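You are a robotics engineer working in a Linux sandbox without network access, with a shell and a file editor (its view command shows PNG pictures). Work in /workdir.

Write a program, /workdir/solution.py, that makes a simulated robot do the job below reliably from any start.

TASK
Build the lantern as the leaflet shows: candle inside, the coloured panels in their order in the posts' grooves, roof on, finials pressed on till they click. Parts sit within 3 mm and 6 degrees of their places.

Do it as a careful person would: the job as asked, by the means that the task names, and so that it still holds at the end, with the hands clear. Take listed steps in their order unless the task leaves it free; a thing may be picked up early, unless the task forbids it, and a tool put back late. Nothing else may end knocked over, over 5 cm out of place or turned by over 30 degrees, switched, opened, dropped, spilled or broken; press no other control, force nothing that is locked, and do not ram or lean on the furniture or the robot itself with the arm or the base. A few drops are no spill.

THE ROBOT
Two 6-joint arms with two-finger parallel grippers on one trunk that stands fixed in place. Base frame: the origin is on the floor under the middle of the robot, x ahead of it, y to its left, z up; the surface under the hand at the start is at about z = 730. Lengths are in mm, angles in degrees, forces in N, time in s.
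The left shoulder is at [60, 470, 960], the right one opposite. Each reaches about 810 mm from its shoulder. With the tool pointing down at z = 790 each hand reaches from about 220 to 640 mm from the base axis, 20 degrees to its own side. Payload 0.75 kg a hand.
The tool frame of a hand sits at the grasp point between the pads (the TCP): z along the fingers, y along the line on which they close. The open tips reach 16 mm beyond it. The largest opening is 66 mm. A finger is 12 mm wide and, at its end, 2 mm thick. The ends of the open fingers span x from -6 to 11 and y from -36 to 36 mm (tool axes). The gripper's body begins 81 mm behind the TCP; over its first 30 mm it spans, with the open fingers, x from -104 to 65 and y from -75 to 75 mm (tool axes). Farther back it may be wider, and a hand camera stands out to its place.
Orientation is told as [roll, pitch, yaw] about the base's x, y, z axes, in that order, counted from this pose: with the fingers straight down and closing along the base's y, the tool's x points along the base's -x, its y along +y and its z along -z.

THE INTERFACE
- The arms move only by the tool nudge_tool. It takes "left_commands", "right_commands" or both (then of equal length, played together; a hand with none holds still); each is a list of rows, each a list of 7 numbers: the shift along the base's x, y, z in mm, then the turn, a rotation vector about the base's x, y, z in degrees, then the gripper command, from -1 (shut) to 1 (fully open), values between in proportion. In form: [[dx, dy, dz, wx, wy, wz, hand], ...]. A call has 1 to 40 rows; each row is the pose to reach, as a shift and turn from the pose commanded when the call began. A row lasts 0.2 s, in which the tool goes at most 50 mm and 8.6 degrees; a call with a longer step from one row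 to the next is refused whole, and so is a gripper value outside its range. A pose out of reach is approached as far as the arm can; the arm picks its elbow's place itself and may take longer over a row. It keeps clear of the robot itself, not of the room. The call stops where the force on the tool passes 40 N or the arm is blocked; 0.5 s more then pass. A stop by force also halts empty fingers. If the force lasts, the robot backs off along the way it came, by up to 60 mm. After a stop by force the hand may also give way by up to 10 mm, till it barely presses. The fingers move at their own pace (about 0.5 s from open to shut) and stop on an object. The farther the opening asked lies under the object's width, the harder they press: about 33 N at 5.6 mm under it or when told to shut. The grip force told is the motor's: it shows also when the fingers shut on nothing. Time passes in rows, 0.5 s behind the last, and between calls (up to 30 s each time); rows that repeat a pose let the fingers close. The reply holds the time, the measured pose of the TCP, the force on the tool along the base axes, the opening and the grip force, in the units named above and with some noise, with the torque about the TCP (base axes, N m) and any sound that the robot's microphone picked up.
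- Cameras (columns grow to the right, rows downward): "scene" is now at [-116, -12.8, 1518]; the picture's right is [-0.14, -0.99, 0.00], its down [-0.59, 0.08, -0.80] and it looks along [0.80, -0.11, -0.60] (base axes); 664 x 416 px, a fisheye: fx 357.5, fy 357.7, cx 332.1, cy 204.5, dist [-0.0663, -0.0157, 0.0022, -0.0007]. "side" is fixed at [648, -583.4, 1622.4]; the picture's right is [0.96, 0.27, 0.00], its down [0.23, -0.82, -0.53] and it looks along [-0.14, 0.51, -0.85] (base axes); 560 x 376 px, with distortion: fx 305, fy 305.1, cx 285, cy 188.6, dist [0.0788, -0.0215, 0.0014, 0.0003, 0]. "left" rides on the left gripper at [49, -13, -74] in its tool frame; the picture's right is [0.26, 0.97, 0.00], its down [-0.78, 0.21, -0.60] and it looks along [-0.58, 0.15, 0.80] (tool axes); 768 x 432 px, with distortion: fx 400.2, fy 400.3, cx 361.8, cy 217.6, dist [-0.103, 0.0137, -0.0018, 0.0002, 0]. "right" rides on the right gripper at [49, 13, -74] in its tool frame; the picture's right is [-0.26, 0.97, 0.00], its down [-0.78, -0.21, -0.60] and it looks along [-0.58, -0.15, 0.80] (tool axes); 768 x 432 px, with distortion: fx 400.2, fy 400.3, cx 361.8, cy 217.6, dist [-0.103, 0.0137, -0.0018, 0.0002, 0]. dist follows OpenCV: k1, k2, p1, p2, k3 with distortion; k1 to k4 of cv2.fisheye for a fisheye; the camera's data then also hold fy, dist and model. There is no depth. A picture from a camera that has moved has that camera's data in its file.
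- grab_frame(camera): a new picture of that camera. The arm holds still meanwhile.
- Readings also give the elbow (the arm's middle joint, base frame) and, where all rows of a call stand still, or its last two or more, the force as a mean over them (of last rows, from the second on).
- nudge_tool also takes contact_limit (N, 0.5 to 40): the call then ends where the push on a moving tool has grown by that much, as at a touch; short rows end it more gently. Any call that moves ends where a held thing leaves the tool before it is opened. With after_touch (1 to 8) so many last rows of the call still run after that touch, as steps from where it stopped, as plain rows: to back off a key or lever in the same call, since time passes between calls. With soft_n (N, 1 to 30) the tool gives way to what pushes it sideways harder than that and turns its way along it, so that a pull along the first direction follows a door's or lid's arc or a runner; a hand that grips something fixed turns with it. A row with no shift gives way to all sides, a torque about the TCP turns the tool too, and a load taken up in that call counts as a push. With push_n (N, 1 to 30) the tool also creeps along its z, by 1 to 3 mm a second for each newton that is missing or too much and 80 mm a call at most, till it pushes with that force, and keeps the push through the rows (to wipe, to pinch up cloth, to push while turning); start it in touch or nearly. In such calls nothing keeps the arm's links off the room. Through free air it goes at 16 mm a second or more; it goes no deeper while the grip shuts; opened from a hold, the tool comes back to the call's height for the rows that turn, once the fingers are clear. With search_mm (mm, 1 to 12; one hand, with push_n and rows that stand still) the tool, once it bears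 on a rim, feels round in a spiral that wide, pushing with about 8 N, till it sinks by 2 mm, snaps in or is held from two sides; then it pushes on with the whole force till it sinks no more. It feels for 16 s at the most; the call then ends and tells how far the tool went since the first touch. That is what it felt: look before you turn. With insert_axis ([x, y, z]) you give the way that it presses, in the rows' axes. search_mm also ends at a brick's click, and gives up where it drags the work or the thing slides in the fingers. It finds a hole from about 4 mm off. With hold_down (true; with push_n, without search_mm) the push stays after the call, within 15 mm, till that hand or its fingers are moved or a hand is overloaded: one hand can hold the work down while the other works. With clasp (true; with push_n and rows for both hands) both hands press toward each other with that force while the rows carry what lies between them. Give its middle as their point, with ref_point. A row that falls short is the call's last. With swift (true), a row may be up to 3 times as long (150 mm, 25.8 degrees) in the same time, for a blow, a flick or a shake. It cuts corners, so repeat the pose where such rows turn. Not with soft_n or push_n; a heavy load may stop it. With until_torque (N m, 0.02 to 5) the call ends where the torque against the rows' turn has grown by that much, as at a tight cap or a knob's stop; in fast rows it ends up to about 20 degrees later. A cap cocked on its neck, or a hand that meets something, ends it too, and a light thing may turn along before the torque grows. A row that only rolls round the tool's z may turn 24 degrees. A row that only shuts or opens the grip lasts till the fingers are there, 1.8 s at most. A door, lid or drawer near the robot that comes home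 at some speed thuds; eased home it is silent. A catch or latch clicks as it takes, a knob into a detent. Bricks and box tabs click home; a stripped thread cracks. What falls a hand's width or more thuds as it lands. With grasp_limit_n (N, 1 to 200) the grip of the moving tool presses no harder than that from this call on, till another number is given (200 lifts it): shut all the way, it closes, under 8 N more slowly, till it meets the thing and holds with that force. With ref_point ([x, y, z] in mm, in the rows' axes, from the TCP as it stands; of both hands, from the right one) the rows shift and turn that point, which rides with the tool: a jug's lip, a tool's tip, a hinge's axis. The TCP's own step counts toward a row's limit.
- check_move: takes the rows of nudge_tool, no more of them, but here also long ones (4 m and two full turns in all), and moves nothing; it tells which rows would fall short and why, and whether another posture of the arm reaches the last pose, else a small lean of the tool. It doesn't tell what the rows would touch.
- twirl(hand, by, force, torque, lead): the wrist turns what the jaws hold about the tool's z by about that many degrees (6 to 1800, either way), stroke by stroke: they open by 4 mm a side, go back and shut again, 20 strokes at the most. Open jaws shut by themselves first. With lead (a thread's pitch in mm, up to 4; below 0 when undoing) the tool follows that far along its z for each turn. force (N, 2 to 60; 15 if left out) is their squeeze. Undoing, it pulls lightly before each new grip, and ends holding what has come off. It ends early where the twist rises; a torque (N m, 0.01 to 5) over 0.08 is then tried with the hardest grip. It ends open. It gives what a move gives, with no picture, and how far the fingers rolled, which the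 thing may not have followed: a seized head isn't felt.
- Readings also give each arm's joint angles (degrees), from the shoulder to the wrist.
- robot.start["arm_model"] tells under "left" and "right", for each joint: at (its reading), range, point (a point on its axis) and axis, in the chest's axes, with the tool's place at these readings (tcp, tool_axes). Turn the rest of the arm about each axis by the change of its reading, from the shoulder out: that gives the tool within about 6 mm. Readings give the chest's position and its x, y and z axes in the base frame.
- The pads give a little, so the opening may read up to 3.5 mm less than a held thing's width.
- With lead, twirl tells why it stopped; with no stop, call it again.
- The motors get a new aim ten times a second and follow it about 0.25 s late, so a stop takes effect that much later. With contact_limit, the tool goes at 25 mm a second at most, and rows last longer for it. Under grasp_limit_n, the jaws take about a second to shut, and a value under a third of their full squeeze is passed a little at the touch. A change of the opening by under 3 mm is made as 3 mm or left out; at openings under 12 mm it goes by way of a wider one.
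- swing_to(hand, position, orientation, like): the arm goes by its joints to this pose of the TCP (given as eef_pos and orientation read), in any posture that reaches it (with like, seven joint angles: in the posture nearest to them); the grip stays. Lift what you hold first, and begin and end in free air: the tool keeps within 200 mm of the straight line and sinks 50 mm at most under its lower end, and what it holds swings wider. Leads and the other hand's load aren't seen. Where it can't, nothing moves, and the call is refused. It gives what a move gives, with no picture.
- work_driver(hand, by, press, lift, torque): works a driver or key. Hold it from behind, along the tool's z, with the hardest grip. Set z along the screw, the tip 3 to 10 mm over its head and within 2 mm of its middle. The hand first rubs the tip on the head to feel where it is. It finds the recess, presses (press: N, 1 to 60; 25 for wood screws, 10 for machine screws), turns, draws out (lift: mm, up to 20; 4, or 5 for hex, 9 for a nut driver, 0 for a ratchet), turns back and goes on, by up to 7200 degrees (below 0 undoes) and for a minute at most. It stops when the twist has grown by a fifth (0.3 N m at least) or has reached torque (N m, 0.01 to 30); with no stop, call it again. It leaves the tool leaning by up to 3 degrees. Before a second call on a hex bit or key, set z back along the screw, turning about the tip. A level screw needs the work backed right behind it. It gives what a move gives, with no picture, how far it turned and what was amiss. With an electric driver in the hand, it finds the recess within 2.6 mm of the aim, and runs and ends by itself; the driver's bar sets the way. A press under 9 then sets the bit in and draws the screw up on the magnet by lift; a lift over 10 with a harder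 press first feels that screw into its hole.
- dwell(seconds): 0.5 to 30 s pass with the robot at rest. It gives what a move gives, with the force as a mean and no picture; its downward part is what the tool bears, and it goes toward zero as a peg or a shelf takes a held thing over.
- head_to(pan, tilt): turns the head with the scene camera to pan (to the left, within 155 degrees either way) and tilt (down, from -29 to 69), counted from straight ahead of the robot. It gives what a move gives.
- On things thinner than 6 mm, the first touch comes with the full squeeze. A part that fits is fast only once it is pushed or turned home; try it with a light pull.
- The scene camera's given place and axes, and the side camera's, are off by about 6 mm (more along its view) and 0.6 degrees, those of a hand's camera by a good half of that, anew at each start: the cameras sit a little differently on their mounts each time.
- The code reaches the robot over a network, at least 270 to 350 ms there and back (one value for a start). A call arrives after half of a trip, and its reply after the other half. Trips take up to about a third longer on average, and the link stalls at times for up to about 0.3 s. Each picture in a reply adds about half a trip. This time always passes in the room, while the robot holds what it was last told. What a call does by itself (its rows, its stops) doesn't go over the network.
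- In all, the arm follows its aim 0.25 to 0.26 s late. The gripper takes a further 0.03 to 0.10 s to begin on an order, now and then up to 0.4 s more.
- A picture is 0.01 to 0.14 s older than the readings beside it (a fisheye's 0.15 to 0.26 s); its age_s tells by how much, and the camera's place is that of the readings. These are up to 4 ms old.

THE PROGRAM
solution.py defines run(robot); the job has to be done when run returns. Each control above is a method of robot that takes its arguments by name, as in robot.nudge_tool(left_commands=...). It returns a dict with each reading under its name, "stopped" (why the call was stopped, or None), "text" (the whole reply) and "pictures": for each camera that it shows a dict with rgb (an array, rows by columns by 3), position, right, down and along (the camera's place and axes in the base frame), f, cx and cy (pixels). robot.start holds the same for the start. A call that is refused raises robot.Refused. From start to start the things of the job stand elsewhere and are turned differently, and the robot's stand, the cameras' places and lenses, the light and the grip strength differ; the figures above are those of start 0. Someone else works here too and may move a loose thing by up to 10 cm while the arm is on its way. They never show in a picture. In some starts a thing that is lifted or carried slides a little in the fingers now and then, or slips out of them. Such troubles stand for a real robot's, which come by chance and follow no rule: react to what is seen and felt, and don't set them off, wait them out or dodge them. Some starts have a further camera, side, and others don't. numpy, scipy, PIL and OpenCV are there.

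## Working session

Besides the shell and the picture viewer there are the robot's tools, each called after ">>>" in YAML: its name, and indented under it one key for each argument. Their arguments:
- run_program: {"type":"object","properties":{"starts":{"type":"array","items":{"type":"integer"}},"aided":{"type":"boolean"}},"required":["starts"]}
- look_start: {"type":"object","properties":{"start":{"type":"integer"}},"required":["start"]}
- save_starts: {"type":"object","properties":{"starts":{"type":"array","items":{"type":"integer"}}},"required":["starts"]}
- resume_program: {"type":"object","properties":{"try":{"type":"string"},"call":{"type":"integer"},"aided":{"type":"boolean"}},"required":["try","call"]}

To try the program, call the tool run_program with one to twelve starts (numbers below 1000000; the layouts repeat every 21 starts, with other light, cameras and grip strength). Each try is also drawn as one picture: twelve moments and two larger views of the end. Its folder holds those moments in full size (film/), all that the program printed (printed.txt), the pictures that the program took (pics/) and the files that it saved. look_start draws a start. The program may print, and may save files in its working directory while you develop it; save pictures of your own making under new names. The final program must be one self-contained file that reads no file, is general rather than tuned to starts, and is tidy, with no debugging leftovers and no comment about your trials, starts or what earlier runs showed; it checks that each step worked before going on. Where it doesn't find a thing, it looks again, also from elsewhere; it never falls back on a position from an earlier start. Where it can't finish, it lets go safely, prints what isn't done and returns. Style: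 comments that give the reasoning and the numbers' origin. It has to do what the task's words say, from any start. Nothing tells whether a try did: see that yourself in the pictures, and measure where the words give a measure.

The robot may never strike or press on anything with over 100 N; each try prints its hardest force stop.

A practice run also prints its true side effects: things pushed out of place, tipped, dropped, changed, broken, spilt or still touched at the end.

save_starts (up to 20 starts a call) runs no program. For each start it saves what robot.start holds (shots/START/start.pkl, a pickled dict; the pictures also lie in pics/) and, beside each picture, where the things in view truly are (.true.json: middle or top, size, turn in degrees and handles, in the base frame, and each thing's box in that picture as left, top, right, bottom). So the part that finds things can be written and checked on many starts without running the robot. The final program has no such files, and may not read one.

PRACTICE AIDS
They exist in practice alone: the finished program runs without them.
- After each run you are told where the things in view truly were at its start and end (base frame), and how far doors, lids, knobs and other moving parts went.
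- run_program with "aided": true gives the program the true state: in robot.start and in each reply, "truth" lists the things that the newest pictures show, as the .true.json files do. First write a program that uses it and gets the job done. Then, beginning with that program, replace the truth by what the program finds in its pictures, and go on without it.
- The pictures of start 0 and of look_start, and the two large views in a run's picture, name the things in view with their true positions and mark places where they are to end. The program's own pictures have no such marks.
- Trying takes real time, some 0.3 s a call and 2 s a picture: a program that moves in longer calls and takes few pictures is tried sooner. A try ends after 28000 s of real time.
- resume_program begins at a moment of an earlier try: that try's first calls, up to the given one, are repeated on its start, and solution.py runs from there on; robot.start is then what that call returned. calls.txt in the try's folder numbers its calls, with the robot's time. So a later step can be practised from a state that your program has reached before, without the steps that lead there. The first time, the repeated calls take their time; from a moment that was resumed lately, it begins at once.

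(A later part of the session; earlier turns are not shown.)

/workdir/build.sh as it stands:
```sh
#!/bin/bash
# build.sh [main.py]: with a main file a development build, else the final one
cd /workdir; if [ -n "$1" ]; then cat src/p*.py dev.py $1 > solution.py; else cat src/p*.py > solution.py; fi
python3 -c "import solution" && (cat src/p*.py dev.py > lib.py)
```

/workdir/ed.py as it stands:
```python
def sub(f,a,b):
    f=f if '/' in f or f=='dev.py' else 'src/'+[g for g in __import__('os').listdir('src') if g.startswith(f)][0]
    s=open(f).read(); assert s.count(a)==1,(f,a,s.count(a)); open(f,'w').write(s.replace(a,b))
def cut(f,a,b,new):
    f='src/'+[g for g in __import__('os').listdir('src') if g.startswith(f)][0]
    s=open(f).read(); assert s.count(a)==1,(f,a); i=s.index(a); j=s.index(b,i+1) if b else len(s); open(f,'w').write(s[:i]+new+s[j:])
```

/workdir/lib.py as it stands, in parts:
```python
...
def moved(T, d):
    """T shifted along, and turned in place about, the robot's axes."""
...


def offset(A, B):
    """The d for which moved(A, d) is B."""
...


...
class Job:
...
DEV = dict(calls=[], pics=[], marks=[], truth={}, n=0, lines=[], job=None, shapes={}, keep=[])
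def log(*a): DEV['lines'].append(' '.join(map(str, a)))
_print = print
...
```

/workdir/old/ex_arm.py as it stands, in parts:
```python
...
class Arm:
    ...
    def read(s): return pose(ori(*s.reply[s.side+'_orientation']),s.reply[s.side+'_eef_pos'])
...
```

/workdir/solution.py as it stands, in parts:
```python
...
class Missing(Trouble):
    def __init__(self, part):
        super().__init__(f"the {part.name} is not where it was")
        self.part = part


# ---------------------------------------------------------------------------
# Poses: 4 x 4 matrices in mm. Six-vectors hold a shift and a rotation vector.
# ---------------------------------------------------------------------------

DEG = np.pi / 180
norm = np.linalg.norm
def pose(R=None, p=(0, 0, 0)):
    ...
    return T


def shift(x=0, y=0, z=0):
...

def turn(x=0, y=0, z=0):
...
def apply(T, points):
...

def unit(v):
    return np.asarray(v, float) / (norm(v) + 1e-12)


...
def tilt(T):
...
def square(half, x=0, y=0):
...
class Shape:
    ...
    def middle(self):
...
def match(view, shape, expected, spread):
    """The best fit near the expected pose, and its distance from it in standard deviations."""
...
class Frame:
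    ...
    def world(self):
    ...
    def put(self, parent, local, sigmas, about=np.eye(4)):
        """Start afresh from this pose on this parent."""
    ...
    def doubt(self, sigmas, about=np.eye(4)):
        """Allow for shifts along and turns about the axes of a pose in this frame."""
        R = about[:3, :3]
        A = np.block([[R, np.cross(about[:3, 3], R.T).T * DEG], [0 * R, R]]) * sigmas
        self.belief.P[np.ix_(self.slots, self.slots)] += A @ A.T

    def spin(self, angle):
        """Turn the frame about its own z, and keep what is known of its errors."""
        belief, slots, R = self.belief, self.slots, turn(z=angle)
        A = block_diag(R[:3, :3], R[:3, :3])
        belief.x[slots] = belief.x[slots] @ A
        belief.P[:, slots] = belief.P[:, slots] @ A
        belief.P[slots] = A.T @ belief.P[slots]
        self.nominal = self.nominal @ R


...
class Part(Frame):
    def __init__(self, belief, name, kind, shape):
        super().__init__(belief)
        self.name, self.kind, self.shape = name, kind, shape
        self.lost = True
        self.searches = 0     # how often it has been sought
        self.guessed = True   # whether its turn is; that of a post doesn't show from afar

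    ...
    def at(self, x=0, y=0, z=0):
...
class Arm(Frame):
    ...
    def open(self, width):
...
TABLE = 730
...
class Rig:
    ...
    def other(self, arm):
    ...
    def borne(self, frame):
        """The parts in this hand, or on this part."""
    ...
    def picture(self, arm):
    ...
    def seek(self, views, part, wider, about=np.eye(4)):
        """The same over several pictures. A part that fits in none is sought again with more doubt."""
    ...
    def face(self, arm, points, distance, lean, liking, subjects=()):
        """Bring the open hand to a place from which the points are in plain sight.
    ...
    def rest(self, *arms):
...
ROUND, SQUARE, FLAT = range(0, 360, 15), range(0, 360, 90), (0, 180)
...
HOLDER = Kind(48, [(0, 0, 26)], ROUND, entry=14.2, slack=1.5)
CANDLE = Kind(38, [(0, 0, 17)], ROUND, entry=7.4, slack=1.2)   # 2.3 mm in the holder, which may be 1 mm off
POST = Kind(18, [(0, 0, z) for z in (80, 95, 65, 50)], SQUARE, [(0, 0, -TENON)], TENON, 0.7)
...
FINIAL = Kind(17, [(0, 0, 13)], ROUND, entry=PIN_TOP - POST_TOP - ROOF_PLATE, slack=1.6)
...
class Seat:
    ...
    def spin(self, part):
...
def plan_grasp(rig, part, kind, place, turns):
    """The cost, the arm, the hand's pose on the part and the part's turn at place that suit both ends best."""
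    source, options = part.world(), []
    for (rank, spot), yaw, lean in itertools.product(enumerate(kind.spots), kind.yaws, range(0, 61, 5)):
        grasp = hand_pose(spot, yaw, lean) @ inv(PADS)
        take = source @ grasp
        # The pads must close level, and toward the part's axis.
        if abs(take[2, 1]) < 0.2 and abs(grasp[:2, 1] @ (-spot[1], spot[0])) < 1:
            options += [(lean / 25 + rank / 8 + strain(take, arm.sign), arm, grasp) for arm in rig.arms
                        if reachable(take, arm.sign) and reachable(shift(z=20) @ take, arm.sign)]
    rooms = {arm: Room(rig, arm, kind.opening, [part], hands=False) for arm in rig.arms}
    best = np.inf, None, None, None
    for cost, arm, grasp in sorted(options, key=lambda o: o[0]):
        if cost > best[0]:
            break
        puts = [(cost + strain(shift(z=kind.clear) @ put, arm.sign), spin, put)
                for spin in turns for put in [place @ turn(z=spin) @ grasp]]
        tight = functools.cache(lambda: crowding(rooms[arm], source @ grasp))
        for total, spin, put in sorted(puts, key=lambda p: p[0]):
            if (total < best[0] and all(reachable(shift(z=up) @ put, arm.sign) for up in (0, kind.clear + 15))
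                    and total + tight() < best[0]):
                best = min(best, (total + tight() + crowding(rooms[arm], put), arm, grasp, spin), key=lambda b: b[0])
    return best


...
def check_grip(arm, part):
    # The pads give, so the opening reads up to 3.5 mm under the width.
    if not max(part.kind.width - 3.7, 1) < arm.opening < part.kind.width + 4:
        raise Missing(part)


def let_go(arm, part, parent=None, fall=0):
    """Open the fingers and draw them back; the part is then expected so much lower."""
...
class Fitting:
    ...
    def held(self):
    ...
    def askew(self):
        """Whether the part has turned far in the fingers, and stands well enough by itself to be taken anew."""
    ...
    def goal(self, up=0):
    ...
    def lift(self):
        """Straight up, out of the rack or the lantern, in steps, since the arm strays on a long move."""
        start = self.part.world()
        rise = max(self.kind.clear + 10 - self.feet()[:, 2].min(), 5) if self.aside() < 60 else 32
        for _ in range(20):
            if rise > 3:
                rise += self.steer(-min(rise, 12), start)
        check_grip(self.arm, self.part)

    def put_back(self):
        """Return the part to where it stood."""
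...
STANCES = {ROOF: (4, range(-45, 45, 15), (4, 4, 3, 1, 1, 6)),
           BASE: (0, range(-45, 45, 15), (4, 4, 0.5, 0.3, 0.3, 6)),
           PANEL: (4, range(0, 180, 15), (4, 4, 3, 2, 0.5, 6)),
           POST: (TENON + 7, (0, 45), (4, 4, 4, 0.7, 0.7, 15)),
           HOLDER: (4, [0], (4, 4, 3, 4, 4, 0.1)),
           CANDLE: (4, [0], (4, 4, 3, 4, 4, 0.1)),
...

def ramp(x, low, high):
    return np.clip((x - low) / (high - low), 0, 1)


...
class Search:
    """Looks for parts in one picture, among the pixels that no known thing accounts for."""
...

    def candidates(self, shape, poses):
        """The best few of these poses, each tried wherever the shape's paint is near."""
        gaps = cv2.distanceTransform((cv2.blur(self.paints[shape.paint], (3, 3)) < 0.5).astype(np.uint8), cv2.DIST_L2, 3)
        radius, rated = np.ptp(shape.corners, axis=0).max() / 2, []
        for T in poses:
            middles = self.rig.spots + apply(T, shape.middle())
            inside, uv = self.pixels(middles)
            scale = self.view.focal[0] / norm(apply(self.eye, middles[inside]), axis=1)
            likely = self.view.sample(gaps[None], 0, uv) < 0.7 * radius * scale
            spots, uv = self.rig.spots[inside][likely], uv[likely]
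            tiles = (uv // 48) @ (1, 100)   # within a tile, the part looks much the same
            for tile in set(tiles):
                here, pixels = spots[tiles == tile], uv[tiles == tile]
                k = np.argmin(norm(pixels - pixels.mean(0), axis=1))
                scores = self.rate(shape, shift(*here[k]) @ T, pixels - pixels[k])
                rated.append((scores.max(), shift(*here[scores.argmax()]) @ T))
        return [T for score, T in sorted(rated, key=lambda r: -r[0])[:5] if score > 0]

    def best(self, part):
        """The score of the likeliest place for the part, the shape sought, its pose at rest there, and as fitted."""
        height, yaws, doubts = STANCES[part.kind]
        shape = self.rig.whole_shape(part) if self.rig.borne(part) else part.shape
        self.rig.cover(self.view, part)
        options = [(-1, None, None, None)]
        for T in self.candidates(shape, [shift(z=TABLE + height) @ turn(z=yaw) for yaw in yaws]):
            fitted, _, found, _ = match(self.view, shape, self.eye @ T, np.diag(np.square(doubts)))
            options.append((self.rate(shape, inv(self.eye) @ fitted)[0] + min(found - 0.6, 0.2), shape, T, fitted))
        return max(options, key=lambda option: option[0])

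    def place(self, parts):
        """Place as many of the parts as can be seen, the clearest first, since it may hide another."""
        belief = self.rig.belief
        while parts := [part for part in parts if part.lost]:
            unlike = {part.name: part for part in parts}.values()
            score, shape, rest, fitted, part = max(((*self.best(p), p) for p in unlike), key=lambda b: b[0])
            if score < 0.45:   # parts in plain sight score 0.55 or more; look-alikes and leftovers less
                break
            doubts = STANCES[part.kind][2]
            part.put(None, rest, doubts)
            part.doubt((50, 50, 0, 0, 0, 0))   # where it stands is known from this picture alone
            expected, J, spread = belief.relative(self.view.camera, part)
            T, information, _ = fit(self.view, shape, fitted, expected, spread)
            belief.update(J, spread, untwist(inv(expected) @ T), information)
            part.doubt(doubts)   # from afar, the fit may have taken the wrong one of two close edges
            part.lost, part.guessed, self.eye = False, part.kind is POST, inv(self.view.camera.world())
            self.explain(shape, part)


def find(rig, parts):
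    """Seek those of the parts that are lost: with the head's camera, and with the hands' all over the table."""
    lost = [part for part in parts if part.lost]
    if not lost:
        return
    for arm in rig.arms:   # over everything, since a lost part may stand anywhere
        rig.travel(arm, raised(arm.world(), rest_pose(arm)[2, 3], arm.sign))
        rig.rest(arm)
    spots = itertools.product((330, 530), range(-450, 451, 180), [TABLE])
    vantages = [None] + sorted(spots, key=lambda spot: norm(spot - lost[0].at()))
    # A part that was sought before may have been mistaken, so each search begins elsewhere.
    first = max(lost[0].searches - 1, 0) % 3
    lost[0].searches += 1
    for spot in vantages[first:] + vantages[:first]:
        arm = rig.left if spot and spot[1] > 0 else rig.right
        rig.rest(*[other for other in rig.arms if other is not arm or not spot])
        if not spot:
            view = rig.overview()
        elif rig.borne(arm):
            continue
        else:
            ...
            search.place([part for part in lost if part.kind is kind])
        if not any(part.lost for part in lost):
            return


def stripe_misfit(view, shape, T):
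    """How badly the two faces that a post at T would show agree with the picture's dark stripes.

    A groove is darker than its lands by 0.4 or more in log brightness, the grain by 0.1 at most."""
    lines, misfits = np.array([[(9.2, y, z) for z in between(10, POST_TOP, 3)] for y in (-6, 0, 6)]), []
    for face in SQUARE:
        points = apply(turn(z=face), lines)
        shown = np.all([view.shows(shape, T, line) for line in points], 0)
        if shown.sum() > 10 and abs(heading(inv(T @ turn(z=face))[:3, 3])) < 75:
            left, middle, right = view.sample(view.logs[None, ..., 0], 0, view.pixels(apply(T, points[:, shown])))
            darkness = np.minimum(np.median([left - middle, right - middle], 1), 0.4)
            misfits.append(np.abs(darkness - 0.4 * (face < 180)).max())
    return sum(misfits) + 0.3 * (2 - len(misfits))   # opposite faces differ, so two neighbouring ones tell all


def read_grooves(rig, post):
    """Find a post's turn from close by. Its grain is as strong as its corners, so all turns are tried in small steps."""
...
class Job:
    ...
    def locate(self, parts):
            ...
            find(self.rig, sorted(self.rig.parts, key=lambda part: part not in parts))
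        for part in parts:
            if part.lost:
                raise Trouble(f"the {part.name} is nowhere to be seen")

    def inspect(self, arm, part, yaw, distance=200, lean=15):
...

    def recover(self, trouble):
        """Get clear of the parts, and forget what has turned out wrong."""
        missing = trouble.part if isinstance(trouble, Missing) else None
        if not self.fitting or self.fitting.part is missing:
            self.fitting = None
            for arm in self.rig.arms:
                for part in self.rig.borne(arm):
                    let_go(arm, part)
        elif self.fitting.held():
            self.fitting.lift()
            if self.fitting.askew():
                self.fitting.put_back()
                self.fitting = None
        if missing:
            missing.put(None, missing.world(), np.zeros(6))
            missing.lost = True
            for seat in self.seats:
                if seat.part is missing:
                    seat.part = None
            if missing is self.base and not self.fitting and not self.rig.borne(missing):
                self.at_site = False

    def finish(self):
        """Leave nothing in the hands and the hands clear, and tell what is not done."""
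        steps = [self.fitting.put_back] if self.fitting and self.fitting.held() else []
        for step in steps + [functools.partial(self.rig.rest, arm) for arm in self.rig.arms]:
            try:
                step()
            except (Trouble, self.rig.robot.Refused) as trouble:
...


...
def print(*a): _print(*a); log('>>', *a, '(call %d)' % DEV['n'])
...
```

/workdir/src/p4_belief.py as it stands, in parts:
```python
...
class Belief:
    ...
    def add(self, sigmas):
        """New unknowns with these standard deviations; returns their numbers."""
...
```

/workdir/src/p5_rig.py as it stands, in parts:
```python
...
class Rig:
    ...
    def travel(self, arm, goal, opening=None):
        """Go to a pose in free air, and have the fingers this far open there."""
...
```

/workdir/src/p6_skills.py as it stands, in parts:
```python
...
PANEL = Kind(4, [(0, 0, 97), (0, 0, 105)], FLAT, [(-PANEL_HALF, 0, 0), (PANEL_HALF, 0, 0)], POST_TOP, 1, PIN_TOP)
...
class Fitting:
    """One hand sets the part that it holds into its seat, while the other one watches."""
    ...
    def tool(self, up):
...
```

View /workdir/v/a.png

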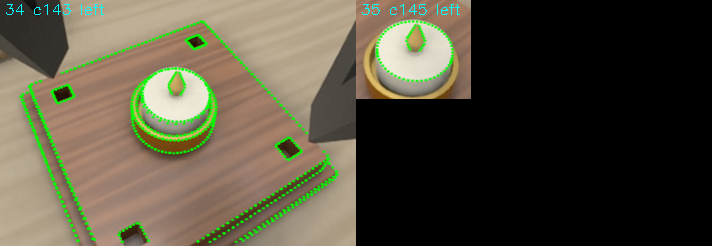

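```bash
cd /workdir; cat > e5.py <<'E'
from ed import *
sub('p1','''        self.part = part
''','''        self.part = part


class Dropped(Missing):
    """The fingers do not hold the part."""
''')
sub('p1','''def unit(v):''','''def covariance(sigmas, about=np.eye(4)):
    """Of a frame that may shift along and turn about the axes of a pose in it."""
    R = about[:3, :3]
    A = np.block([[R, np.cross(about[:3, 3], R.T).T * DEG], [0 * R, R]]) * sigmas
    return A @ A.T


def unit(v):''')
cut('p4','        """Allow for shifts along and turns','    def spin(self','''        self.belief.P[np.ix_(self.slots, self.slots)] += covariance(sigmas, about)

''')
sub('p4','''        self.guessed = True ''','''        self.fallen = False   # whether it may lie any way up
        self.guessed = True ''')
sub('p6','''part.kind.width + 4:
        raise Missing(part)''','''part.kind.width + 4:
        raise Dropped(part)''')
sub('p6','''    for (rank, spot), yaw, lean in itertools.product(enumerate(kind.spots), kind.yaws, range(0, 61, 5)):''',
'''    leans = range(0, 61, 5) if tilt(source) < 20 else range(-70, 71, 10)
    for (rank, spot), yaw, lean in itertools.product(enumerate(kind.spots), kind.yaws, leans):''')
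sub('p6','options += [(lean / 25 +','options += [(abs(lean) / 25 +')
sub('p7','''

def ramp(x''','''# The tilts at which a fallen part rests on two of its rims. Parts that lie otherwise can't be taken.
TIPPED = {POST: [90], HOLDER: [55, 90], CANDLE: [90], FINIAL: [86]}


def stances(part):
    """The poses in which the part may rest over the origin."""
    height, yaws, _ = STANCES[part.kind]
    poses = [shift(z=TABLE + height) @ turn(z=yaw) for yaw in yaws]
    for angle in TIPPED.get(part.kind, []) * part.fallen:
        height = 3 - apply(turn(y=angle), part.shape.corners)[:, 2].min()
        poses += [shift(z=TABLE + height) @ turn(z=yaw) @ turn(y=angle) for yaw in ROUND]
    return poses


def leeway(part, T):
    """How far the part may be off the stance T, and about which point it turns."""
    doubts = STANCES[part.kind][2]
    return (doubts, np.eye(4)) if tilt(T) < 20 else ((4, 4, 4, 7, 6, doubts[5] / 4), shift(*part.shape.middle()))


def ramp(x''')
sub('p7','def candidates(self, shape, poses):','def candidates(self, shape, poses, count):')
sub('p7','[:5] if score > 0]','[:count] if score > 0]')
sub('p7','''        height, yaws, doubts = STANCES[part.kind]
        shape =''','''        shape =''')
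sub('p7','''        for T in self.candidates(shape, [shift(z=TABLE + height) @ turn(z=yaw) for yaw in yaws]):
            fitted, _, found, _ = match(self.view, shape, self.eye @ T, np.diag(np.square(doubts)))''',
'''        for T in self.candidates(shape, stances(part), 20 if part.fallen else 5):
            fitted, _, found, _ = match(self.view, shape, self.eye @ T, covariance(*leeway(part, T)))''')
sub('p7','''            doubts = STANCES[part.kind][2]
            part.put(None, rest, doubts)
            part.doubt((50, 50, 0, 0, 0, 0))   # where''','''            part.put(None, rest, *leeway(part, rest))
            part.doubt((50, 50, 0, 0, 0, 0), pose(rest[:3, :3].T))   # where''')
sub('p7','            part.doubt(doubts)   # from afar','            part.doubt(*leeway(part, rest))   # from afar')
sub('p7','''        if not any(part.lost for part in lost):
            return

''','''        if not any(part.lost for part in lost):
            return
    for part in lost:
        part.fallen |= part.lost


def examine(rig, part):
    """Tell from close by how a fallen part lies; from afar, that doesn't show."""
    arm = rig.left if part.at()[1] > 0 else rig.right
    rig.rest(rig.other(arm))
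    wish = -arm.sign * (30 + 40 * (part.searches % 3))
    rig.face(arm, part.at(*part.shape.middle()), 220, 10, lambda yaw: abs(yaw - wish) / 30, [part])
    view, part.lost = rig.picture(arm), True
    Search(rig, view).place([part])
    # In its seat, its colours are taken for the lantern's, but its edges show.
    if part.lost and not rig.seek([view], part, np.full(6, 3)):
        raise Missing(part)
    part.lost = False

''')
sub('p8','''        for part in parts:
            if part.guessed:''','''        for part in parts:
            if part.fallen:
                examine(rig, part)
            if part.guessed:''')
cut('p8','    def recover(self, trouble):','    def finish(self):','''    def recover(self, trouble):
        """Get clear of the parts, and forget what has turned out wrong."""
        missing, fitting = getattr(trouble, "part", None), self.fitting
        if not fitting or fitting.part is missing:
            self.fitting = None
            for arm in self.rig.arms:
                for part in self.rig.borne(arm):
                    let_go(arm, part)
        elif fitting.held():
            fitting.lift()
            if fitting.askew():
                fitting.put_back()
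                self.fitting = None
        if isinstance(trouble, Dropped) and missing is not self.base:
            # It is first sought where it stood or in its seat, whichever it was nearer to.
            rests = [fitting.source, fitting.goal()] if fitting else [missing.world()]
            missing.put(None, min(rests, key=lambda T: norm(T[:2, 3] - missing.at()[:2])), np.full(6, 2))
            missing.fallen = True
        elif missing:
            missing.put(None, missing.world(), np.zeros(6))
            missing.lost = True
            for seat in self.seats:
                if seat.part is missing:
                    seat.part = None
            if missing is self.base and not self.fitting and not self.rig.borne(missing):
                self.at_site = False

''')
sub('p6','''        start = self.part.world()
        rise =''','''        check_grip(self.arm, self.part)
        start = self.part.world()
        rise =''')
E
python3 e5.py && ./build.sh x0.py && python3 - <<'E'
import glob,re
print(len(open('/workdir/solution.py').read().split('\n')))
E
```

```text
2060
```

```bash
cd /workdir; cat > x2.py <<'E'
_enter=Fitting.enter; DROPPED=set()
def enter2(self):
    part,arm,rig=self.part,self.arm,self.rig
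    if part not in DROPPED and part.kind is not PANEL and len([p for p in DROPPED if p.kind is part.kind])<2:
        DROPPED.add(part); dice=np.random.default_rng(int(abs(rig.robot.start['left_eef_pos'][0])*10)+len(DROPPED))
        goal=self.tool(self.kind.clear+20); T=moved(arm.world(),offset(arm.world(),goal)*dice.uniform(.1,.6)); T=shift(z=dice.uniform(0,40))@T
        if part.kind in (HOLDER,CANDLE,FINIAL): T=T@turn(y=dice.uniform(20,50))
        try: rig.travel(arm,T)
        except Trouble: pass
        log('  DROP',part.name,part.at().round(),'tilt %.0f'%tilt(part.world()))
        arm.open(part.kind.width+10); arm.open(0)
    _enter(self)
Fitting.enter=enter2
_examine=examine
def examine(rig,part):
    try: _examine(rig,part)
    finally: log('  EXAMINED',part.name,part.at(*part.shape.middle()).round(),'tilt %.0f'%tilt(part.world()),[(t['centre'],t['tilt']) for t in DEV['truth'] if t['name'].endswith(part.name) and t['tilt']>10])
_next=Job.next_step
def next3(self):
    return None if sum(bool(s.part) for s in self.seats)>=6 else _next(self)
Job.next_step=next3
Job.finish=lambda self: _print('filled',sum(bool(s.part) for s in self.seats))
E
./build.sh x2.py
```

```text
(no output)
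```

>>> run_program:
  starts: [147,148,149,150]
  aided: true

```text
start 147: the program ran to its end; ended at 181 s after 80 calls; force stops 0; side effects: none; picture: runs/041_start147/film.png
truly, at the start (base frame, mm): lantern base middle [564.0, -75.0, 741.0], turned -90.0 degrees; candle holder middle [498.0, 263.0, 751.0], turned -90.0 degrees; battery candle middle [498.0, 193.0, 754.0], turned -90.0 degrees; grooved post middle [593.0, 253.0, 812.0], turned -90.0 degrees; red panel middle [558.0, -277.0, 792.0], turned -90.0 degrees; grooved post middle [593.0, 193.0, 812.0], turned 0.0 degrees; yellow panel middle [470.0, -277.0, 792.0], turned -90.0 degrees; grooved post middle [593.0, 133.0, 812.0], turned 0.0 degrees; green panel middle [602.0, -277.0, 792.0], turned -90.0 degrees; grooved post middle [593.0, 73.0, 812.0], turned -90.0 degrees; blue panel middle [514.0, -277.0, 792.0], turned -90.0 degrees; domed roof middle [538.0, -417.0, 766.0], turned -90.0 degrees; brass finial middle [473.0, 123.0, 751.0], turned -90.0 degrees; brass finial middle [473.0, 68.0, 751.0], turned -90.0 degrees; brass finial middle [525.0, 123.0, 751.0], turned -90.0 degrees; brass finial middle [525.0, 68.0, 751.0], turned -90.0 degrees
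truly, at the end (base frame, mm): lantern base middle [312.0, -7.0, 741.0], turned -90.0 degrees; candle holder middle [527.0, 150.0, 754.0], turned -57.0 degrees; battery candle middle [501.0, 204.0, 754.0], turned -85.0 degrees; grooved post middle [593.0, 253.0, 812.0], turned -90.0 degrees; red panel middle [558.0, -277.0, 792.0], turned -90.0 degrees; grooved post middle [593.0, 193.0, 812.0], turned 0.0 degrees; yellow panel middle [470.0, -277.0, 792.0], turned -90.0 degrees; grooved post middle [593.0, 133.0, 812.0], turned 0.0 degrees; green panel middle [602.0, -277.0, 792.0], turned -90.0 degrees; grooved post middle [593.0, 73.0, 812.0], turned -90.0 degrees; blue panel middle [514.0, -277.0, 792.0], turned -90.0 degrees; domed roof middle [538.0, -417.0, 766.0], turned -90.0 degrees; brass finial middle [474.0, 122.0, 751.0], turned -90.0 degrees; brass finial middle [473.0, 68.0, 751.0], turned -90.0 degrees; brass finial middle [525.0, 122.0, 751.0], turned -90.0 degrees; brass finial middle [525.0, 68.0, 751.0], turned -90.0 degrees
Trouble: the holder is not where it was
Trouble: no hand can bring the holder to its place
Trouble: no hand can bring the holder to its place
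Trouble: no hand can bring the holder to its place
Trouble: no hand can bring the holder to its place
Trouble: no hand can bring the holder to its place
Trouble: no hand can bring the holder to its place
Trouble: no hand can bring the holder to its place
filled 0
cpu 40 s, 17 pictures, last: take holder, press None

start 148: the program ran to its end; ended at 546 s after 292 calls; force stops 0; side effects: lantern holder is still touched; picture: runs/041_start148/film.png
truly, at the start (base frame, mm): lantern base middle [536.0, -161.0, 741.0], turned -89.0 degrees; candle holder middle [480.0, 155.0, 751.0], turned 150.0 degrees; battery candle middle [351.0, 246.0, 748.0], turned -48.0 degrees; grooved post middle [593.0, 203.0, 812.0], turned -90.0 degrees; red panel middle [553.0, -332.0, 792.0], turned -87.0 degrees; grooved post middle [593.0, 143.0, 812.0], turned 0.0 degrees; yellow panel middle [465.0, -337.0, 792.0], turned -87.0 degrees; grooved post middle [593.0, 83.0, 812.0], turned 0.0 degrees; green panel middle [596.0, -330.0, 792.0], turned -87.0 degrees; grooved post middle [593.0, 23.0, 812.0], turned -90.0 degrees; blue panel middle [509.0, -334.0, 792.0], turned -87.0 degrees; domed roof middle [540.0, -473.0, 766.0], turned -87.0 degrees; brass finial middle [473.0, 73.0, 751.0], turned -90.0 degrees; brass finial middle [473.0, 18.0, 751.0], turned -90.0 degrees; brass finial middle [525.0, 73.0, 751.0], turned -90.0 degrees; brass finial middle [525.0, 18.0, 751.0], turned -90.0 degrees
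truly, at the end (base frame, mm): lantern base middle [327.0, -12.0, 741.0], turned -91.0 degrees; candle holder middle [327.0, -12.0, 754.0], turned 135.0 degrees; battery candle middle [221.0, 277.0, 743.0], turned 72.0 degrees; grooved post middle [593.0, 203.0, 812.0], turned -90.0 degrees; red panel middle [553.0, -332.0, 792.0], turned -87.0 degrees; grooved post middle [593.0, 143.0, 812.0], turned 0.0 degrees; yellow panel middle [465.0, -337.0, 792.0], turned -87.0 degrees; grooved post middle [593.0, 83.0, 812.0], turned 0.0 degrees; green panel middle [596.0, -330.0, 792.0], turned -87.0 degrees; grooved post middle [593.0, 23.0, 812.0], turned -90.0 degrees; blue panel middle [509.0, -334.0, 792.0], turned -87.0 degrees; domed roof middle [540.0, -473.0, 766.0], turned -87.0 degrees; brass finial middle [473.0, 73.0, 751.0], turned -90.0 degrees; brass finial middle [473.0, 18.0, 751.0], turned -90.0 degrees; brass finial middle [525.0, 73.0, 751.0], turned -90.0 degrees; brass finial middle [525.0, 18.0, 751.0], turned -90.0 degrees
Trouble: the holder is not where it was
Trouble: the holder is not where it was
Trouble: the candle is not where it was
Trouble: the candle is not where it was
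Trouble: the candle is not where it was
Trouble: the candle is not where it was
Trouble: the candle is not where it was
Trouble: the candle is not where it was
Trouble: the candle is not where it was
Trouble: the candle is not where it was
filled 1
cpu 56 s, 52 pictures, last: take candle, press None

start 149: the program ran to its end; ended at 523 s after 301 calls; force stops 0; side effects: lantern holder is still touched; picture: runs/041_start149/film.png
truly, at the start (base frame, mm): lantern base middle [549.0, -95.0, 741.0], turned -87.0 degrees; candle holder middle [320.0, 220.0, 745.0], turned 122.0 degrees; battery candle middle [394.0, 192.0, 748.0], turned 10.0 degrees; grooved post middle [593.0, 253.0, 812.0], turned -90.0 degrees; red panel middle [554.0, -280.0, 792.0], turned -93.0 degrees; grooved post middle [593.0, 193.0, 812.0], turned 0.0 degrees; yellow panel middle [466.0, -274.0, 792.0], turned -93.0 degrees; grooved post middle [593.0, 133.0, 812.0], turned 0.0 degrees; green panel middle [598.0, -282.0, 792.0], turned -93.0 degrees; grooved post middle [593.0, 73.0, 812.0], turned -90.0 degrees; blue panel middle [510.0, -277.0, 792.0], turned -93.0 degrees; domed roof middle [526.0, -418.0, 766.0], turned -93.0 degrees; brass finial middle [473.0, 123.0, 751.0], turned -90.0 degrees; brass finial middle [473.0, 68.0, 751.0], turned -90.0 degrees; brass finial middle [525.0, 123.0, 751.0], turned -90.0 degrees; brass finial middle [525.0, 68.0, 751.0], turned -90.0 degrees
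truly, at the end (base frame, mm): lantern base middle [318.0, -8.0, 741.0], turned -91.0 degrees; candle holder middle [318.0, -8.0, 754.0], turned -132.0 degrees; battery candle middle [285.0, 180.0, 748.0], turned 3.0 degrees; grooved post middle [593.0, 253.0, 812.0], turned -90.0 degrees; red panel middle [554.0, -280.0, 792.0], turned -93.0 degrees; grooved post middle [593.0, 193.0, 812.0], turned 0.0 degrees; yellow panel middle [466.0, -274.0, 792.0], turned -93.0 degrees; grooved post middle [593.0, 133.0, 812.0], turned 0.0 degrees; green panel middle [598.0, -282.0, 792.0], turned -93.0 degrees; grooved post middle [593.0, 73.0, 812.0], turned -90.0 degrees; blue panel middle [510.0, -277.0, 792.0], turned -93.0 degrees; domed roof middle [526.0, -418.0, 766.0], turned -93.0 degrees; brass finial middle [473.0, 123.0, 751.0], turned -90.0 degrees; brass finial middle [473.0, 68.0, 751.0], turned -90.0 degrees; brass finial middle [525.0, 123.0, 751.0], turned -90.0 degrees; brass finial middle [525.0, 68.0, 751.0], turned -90.0 degrees
Trouble: the base is not where it was
Trouble: the holder is not where it was
Trouble: the holder is not where it was
Trouble: the candle is not where it was
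Trouble: the candle is not where it was
Trouble: the candle is not where it was
Trouble: the candle is not where it was
Trouble: the candle is not where it was
Trouble: the candle is not where it was
Trouble: the candle is not where it was
Trouble: the candle is not where it was
filled 1
cpu 53 s, 53 pictures, last: take candle, press None

start 150: the program ran to its end; ended at 544 s after 286 calls; force stops 0; side effects: lantern holder is still touched; picture: runs/041_start150/film.png
truly, at the start (base frame, mm): lantern base middle [536.0, -111.0, 741.0], turned -93.0 degrees; candle holder middle [469.0, 214.0, 751.0], turned -5.0 degrees; battery candle middle [337.0, 236.0, 748.0], turned 57.0 degrees; grooved post middle [593.0, 253.0, 812.0], turned -90.0 degrees; red panel middle [558.0, -277.0, 792.0], turned -90.0 degrees; grooved post middle [593.0, 193.0, 812.0], turned 0.0 degrees; yellow panel middle [470.0, -277.0, 792.0], turned -90.0 degrees; grooved post middle [593.0, 133.0, 812.0], turned 0.0 degrees; green panel middle [602.0, -277.0, 792.0], turned -90.0 degrees; grooved post middle [593.0, 73.0, 812.0], turned -90.0 degrees; blue panel middle [514.0, -277.0, 792.0], turned -90.0 degrees; domed roof middle [538.0, -417.0, 766.0], turned -90.0 degrees; brass finial middle [473.0, 123.0, 751.0], turned -90.0 degrees; brass finial middle [473.0, 68.0, 751.0], turned -90.0 degrees; brass finial middle [525.0, 123.0, 751.0], turned -90.0 degrees; brass finial middle [525.0, 68.0, 751.0], turned -90.0 degrees
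truly, at the end (base frame, mm): lantern base middle [311.0, -10.0, 741.0], turned -91.0 degrees; candle holder middle [311.0, -11.0, 754.0], turned -30.0 degrees; battery candle middle [300.0, 220.0, 748.0], turned 50.0 degrees; grooved post middle [593.0, 253.0, 812.0], turned -90.0 degrees; red panel middle [558.0, -277.0, 792.0], turned -90.0 degrees; grooved post middle [593.0, 193.0, 812.0], turned 0.0 degrees; yellow panel middle [470.0, -277.0, 792.0], turned -90.0 degrees; grooved post middle [593.0, 133.0, 812.0], turned 0.0 degrees; green panel middle [602.0, -277.0, 792.0], turned -90.0 degrees; grooved post middle [593.0, 73.0, 812.0], turned -90.0 degrees; blue panel middle [514.0, -277.0, 792.0], turned -90.0 degrees; domed roof middle [538.0, -417.0, 766.0], turned -90.0 degrees; brass finial middle [473.0, 123.0, 751.0], turned -90.0 degrees; brass finial middle [473.0, 68.0, 751.0], turned -90.0 degrees; brass finial middle [525.0, 123.0, 751.0], turned -90.0 degrees; brass finial middle [525.0, 68.0, 751.0], turned -90.0 degrees
Trouble: the holder is not where it was
Trouble: the candle is not where it was
Trouble: the candle is not where it was
Trouble: the candle is not where it was
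Trouble: the candle is not where it was
Trouble: the candle is not where it was
Trouble: the candle is not where it was
Trouble: the candle is not where it was
Trouble: the candle is not where it was
filled 1
cpu 43 s, 47 pictures, last: take candle, press None
```

```bash
cd /workdir && ls && wc -l src/* && cat build.sh && cat x0.py && cat x2.py && ls runs | tail -20
```

```text
bak
build.sh
col.pkl
det_data.py
det_test.py
dev.py
dev_vis.py
e1.py
e2.py
e3.py
e4.py
e5.py
ed.py
err.pkl
ex_lib.py
kin.py
left.pkl
lg.sh
lib.py
meas.py
old
pics
q.ed
q.py
q2.py
q3.py
q4.py
runs
shots
show.py
solution.py
src
st1.py
st10.py
st2.py
st3.py
st4.py
st5.py
st6.py
st7.py
st8.py
st9.py
start0
t1.py
t2.py
t3.py
tl.py
v
vw.py
x0.py
x1.py
x2.py
x3.py
x4.py
x5.py
  166 src/p1_geometry.py
  231 src/p2_shapes.py
  176 src/p3_vision.py
  257 src/p4_belief.py
  229 src/p5_rig.py
  399 src/p6_skills.py
  242 src/p7_search.py
  228 src/p8_job.py
 1928 total
#!/bin/bash
# build.sh [main.py]: with a main file a development build, else the final one
cd /workdir; if [ -n "$1" ]; then cat src/p*.py dev.py $1 > solution.py; else cat src/p*.py > solution.py; fi
python3 -c "import solution" && (cat src/p*.py dev.py > lib.py)
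_enter=Fitting.enter; DROPPED=set()
def enter2(self):
    part,arm,rig=self.part,self.arm,self.rig
    if part not in DROPPED and part.kind is not PANEL and len([p for p in DROPPED if p.kind is part.kind])<2:
        DROPPED.add(part); dice=np.random.default_rng(int(abs(rig.robot.start['left_eef_pos'][0])*10)+len(DROPPED))
        goal=self.tool(self.kind.clear+20); T=moved(arm.world(),offset(arm.world(),goal)*dice.uniform(.1,.6)); T=shift(z=dice.uniform(0,40))@T
        if part.kind in (HOLDER,CANDLE,FINIAL): T=T@turn(y=dice.uniform(20,50))
        try: rig.travel(arm,T)
        except Trouble: pass
        log('  DROP',part.name,part.at().round(),'tilt %.0f'%tilt(part.world()))
        arm.open(part.kind.width+10); arm.open(0)
    _enter(self)
Fitting.enter=enter2
_examine=examine
def examine(rig,part):
    try: _examine(rig,part)
    finally: log('  EXAMINED',part.name,part.at(*part.shape.middle()).round(),'tilt %.0f'%tilt(part.world()),[(t['centre'],t['tilt']) for t in DEV['truth'] if t['name'].endswith(part.name) and t['tilt']>10])
_next=Job.next_step
def next3(self):
    return None if sum(bool(s.part) for s in self.seats)>=6 else _next(self)
Job.next_step=next3
Job.finish=lambda self: _print('filled',sum(bool(s.part) for s in self.seats))
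036_start132
037_start132
038_start132
039_start132
040_start130
040_start131
040_start132
040_start133
040_start139
040_start140
040_start141
040_start142
040_start143
040_start144
040_start145
040_start146
041_start147
041_start148
041_start149
041_start150
```

```bash
cd /workdir && cat src/p8_job.py
```

```text
# ---------------------------------------------------------------------------
# The job
# ---------------------------------------------------------------------------

SITE = 315, -12   # here both hands reach all of the lantern from above, well clear of the deck


def lantern(base):
    """The seats in the leaflet's order. The base's -x side, toward the robot, is the front."""
    def level(p):
        return pose(base.world()[:3, :3], p)

    def post(x, y):
        # Its grooves face the two neighbouring posts.
        return Seat("post", base, shift(x, y, BASE_TOP) @ turn(z=heading((x, y)) + 135), [0])

    def panel(colour, a, b):
        def between_grooves(A, B, z=0):
            p, q = apply(A, (0, 4, z)), apply(B, (4, 0, z))
            return shift(*(p + q) / 2 - (0, 0, z)) @ turn(z=heading(q - p))
        return Seat(colour + " panel", base, between_grooves(a.ideal, b.ideal), FLAT, [a, b],
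                    lambda: between_grooves(a.part.world(), b.part.world()),
                    lambda: between_grooves(a.part.world(), b.part.world(), POST_TOP))

    def finial(seat):
        up = POST_TOP + ROOF_PLATE + 1
        return Seat("finial", base, seat.ideal @ shift(z=up), ROUND, [roof, seat], lambda: level(seat.part.at(z=up)))

    holder = Seat("holder", base, shift(z=BASE_TOP - HOLDER.entry), ROUND)
    candle = Seat("candle", base, holder.ideal @ shift(z=HOLDER_TOP - CANDLE.entry), ROUND, [holder])
    front_right, back_right, back_left, front_left = posts = [post(x, y) for x, y in square(PITCH)]
    # The leaflet reads "red in front, yellow right, green behind, blue left".
    panels = [panel("blue", front_left, back_left), panel("green", back_left, back_right),
              panel("yellow", back_right, front_right), panel("red", front_right, front_left)]
    roof = Seat("roof", base, shift(z=BASE_TOP + POST_TOP), SQUARE, posts,
                mouth=lambda: level(np.mean([s.part.at(z=PIN_TOP) for s in posts], 0) - (0, 0, ROOF.entry)))
    return [holder, candle, *posts, *panels, roof, *map(finial, posts)]


class Job:
    def __init__(self, robot):
        self.rig = rig = Rig(robot)
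        kit = [("base", BASE, base_shape()), ("roof", ROOF, roof_shape()), ("holder", HOLDER, holder_shape()),
               ("candle", CANDLE, candle_shape())]
        kit += [(colour + " panel", PANEL, panel_shape(paint))
                for colour, paint in (("red", RED), ("green", GREEN), ("blue", BLUE), ("yellow", BRASS))]
        kit += 4 * [("post", POST, post_shape())] + 4 * [("finial", FINIAL, finial_shape())]
        rig.parts = [Part(rig.belief, *item) for item in kit]
        self.base = rig.parts[0]
        self.seats = lantern(self.base)
        self.at_site = False
        self.fitting = None   # the part that is being set in
        self.latest = None    # the one set in last

    def loose(self):
        return [p for p in self.rig.parts[1:] if all(seat.part is not p for seat in self.seats)]

    def next_step(self):
        finials = [seat.part for seat in self.seats if seat.part and seat.part.kind is FINIAL]
        empty = [seat for seat in self.seats if not seat.part]
        if not self.at_site:
            return self.fetch_base
        if self.rig.clicks < len(finials):
            return functools.partial(self.press_home, finials)
        if self.fitting:
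            return self.set_in
        if empty:   # like parts may go in any order
            return functools.partial(self.take, [seat for seat in empty if seat.name == empty[0].name])
        return None

    def build(self):
        """Work till all is done, till one step has failed too often, or till four times the usual moves are spent."""
        failures, trouble = 0, None
        while (step := self.next_step()) and failures < 8 and self.rig.calls < 3500:
            try:
                if trouble:
                    self.recover(trouble)
                    step = self.next_step()
                trouble, done = None, self.progress()
                step()
                failures *= self.progress() <= done
            except (Trouble, self.rig.robot.Refused) as new:
                print("Trouble:", new)
                failures, trouble = failures + 1, new

    def progress(self):
        return self.at_site + sum(bool(seat.part) for seat in self.seats) + self.rig.clicks

    def locate(self, parts):
        """Make sure that the places of these parts are known, and of all others if they can be found."""
        if any(part.lost for part in parts):
            find(self.rig, sorted(self.rig.parts, key=lambda part: part not in parts))
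        for part in parts:
            if part.lost:
                raise Trouble(f"the {part.name} is nowhere to be seen")

    def inspect(self, arm, part, yaw, distance=200, lean=15):
        """Look at a part and its neighbours from close by."""
        rig = self.rig
        rig.face(arm, part.at(*part.shape.middle()), distance, lean, lambda y: abs(y - yaw) / 30, [part])
        view = rig.picture(arm)
        if not rig.seek([view], part, (5, 5, 3, 1, 1, 4)):
            raise Missing(part)
        for other in self.loose():
            if other is not part and other.known() and not other.guessed and norm(other.at() - part.at()) < 100:
                rig.see(view, other)

    def fetch_base(self):
        """Slide the base to the site, unless it is there. Two looks with each hand also calibrate the arms."""
        rig, base = self.rig, self.base
        self.locate([base])
        goal = shift(*SITE, base.at()[2])
        if norm(offset(base.world(), goal) * (1, 1, 0, 0, 0, 3)) < 30:
            for arm in rig.right, rig.left:
                self.inspect(arm, base, -30 * arm.sign, 240, 10)
                self.inspect(arm, base, -80 * arm.sign, 200, 20)
                rig.rest(arm)
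            self.at_site = True
            return
        _, arm, grasp, _ = plan_grasp(rig, base, BASE, goal, [0])
        if not arm:
            raise Trouble("no hand reaches the base")
        self.inspect(arm, base, -15 * arm.sign, 260, 10)
        self.inspect(arm, base, -45 * arm.sign, 210, 10)
        start = base.world()
        grip(rig, arm, base, grasp)
        corner = shift(x=SITE[0] - start[0, 3]) @ start   # out from between the trays first
        for T in tween(start, corner, 50) + tween(corner, goal, 50):
            arm.follow(T @ inv(base.local()), 10)
            check_grip(arm, base)
        let_go(arm, base)
        base.put(None, shift(*base.at()[:2], goal[2, 3]) @ turn(z=heading(base.world()[:3, 0])), (4, 4, 0.5, 0.2, 0.2, 3))

    def plan(self, parts, seats):
        """The easiest move of those that leave the other like parts a good way into the other seats."""
        plans = [[plan_grasp(self.rig, p, p.kind, s.place(), s.turns) for s in seats] for p in parts]
        costs = np.array([[min(plan[0], 20) for plan in row] for row in plans])
        i, j = min(zip(*linear_sum_assignment(costs)), key=lambda ij: costs[ij])
        part, seat, (_, arm, grasp, spin) = parts[i], seats[j], plans[i][j]
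        if not arm and part.kind is POST:   # set it in turned wrongly; from there it can be taken anew
            _, arm, grasp, spin = plan_grasp(self.rig, part, POST, seat.place(), SQUARE)
        if not arm:
            raise Trouble(f"no hand can bring the {part.name} to its place")
        return part, seat, arm, grasp, spin

    def take(self, seats):
        rig = self.rig
        parts = [part for part in self.loose() if part.name == seats[0].name]
        self.locate([self.base] + parts)
        for part in parts:
            if part.fallen:
                examine(rig, part)
            if part.guessed:
                read_grooves(rig, part)
        part, seat, arm, grasp, spin = self.plan(parts, seats)
        yaw = heading(-(part.world() @ grasp)[:3, 0])
        rig.rest(rig.other(arm))
        part.doubt((2, 2, 0, 0, 0, 0))   # taking a neighbour may have shifted the tray
        self.inspect(arm, part, yaw - 60 * np.sign(yaw) * (part.kind is PANEL))
        grip(rig, arm, part, grasp)
        self.fitting = Fitting(rig, arm, part, seat, spin)
        self.fitting.lift()

    def set_in(self):
        fitting = self.fitting
        self.locate([self.base])
        if fitting.held():
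            fitting.enter()
            fitting.lower()
        sits, self.fitting = fitting.check(), None
        if not sits:
            raise Trouble(f"the {fitting.part.name} does not sit right")
        fitting.seat.fill(fitting.part)
        self.latest = fitting.part
        self.rig.rest(fitting.arm, fitting.observer)

    def press_home(self, finials):
        """Press the latest finial; if no click comes, it was home already and another one has let go."""
        for finial in sorted(finials, key=lambda p: p is not self.latest):
            press(self.rig, finial)
            if self.rig.clicks >= len(finials):
                return
        raise Trouble("a finial did not click")

    def recover(self, trouble):
        """Get clear of the parts, and forget what has turned out wrong."""
        missing, fitting = getattr(trouble, "part", None), self.fitting
        if not fitting or fitting.part is missing:
            self.fitting = None
            for arm in self.rig.arms:
                for part in self.rig.borne(arm):
                    let_go(arm, part)
        elif fitting.held():
            fitting.lift()
            if fitting.askew():
                fitting.put_back()
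                self.fitting = None
        if isinstance(trouble, Dropped) and missing is not self.base:
            # It is first sought where it stood or in its seat, whichever it was nearer to.
            rests = [fitting.source, fitting.goal()] if fitting else [missing.world()]
            missing.put(None, min(rests, key=lambda T: norm(T[:2, 3] - missing.at()[:2])), np.full(6, 2))
            missing.fallen = True
        elif missing:
            missing.put(None, missing.world(), np.zeros(6))
            missing.lost = True
            for seat in self.seats:
                if seat.part is missing:
                    seat.part = None
            if missing is self.base and not self.fitting and not self.rig.borne(missing):
                self.at_site = False

    def finish(self):
        """Leave nothing in the hands and the hands clear, and tell what is not done."""
        steps = [self.fitting.put_back] if self.fitting and self.fitting.held() else []
        for step in steps + [functools.partial(self.rig.rest, arm) for arm in self.rig.arms]:
            try:
                step()
            except (Trouble, self.rig.robot.Refused) as trouble:
                print("Trouble:", trouble)
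        undone = [f"a {seat.name} is not in place" for seat in self.seats if not seat.part]
        undone += ["not all finials have clicked"] * (self.rig.clicks < 4)
        print("Not done: " + "; ".join(undone) if undone else "The lantern is built.")


def run(robot):
    job = Job(robot)
    job.build()
    job.finish()
```

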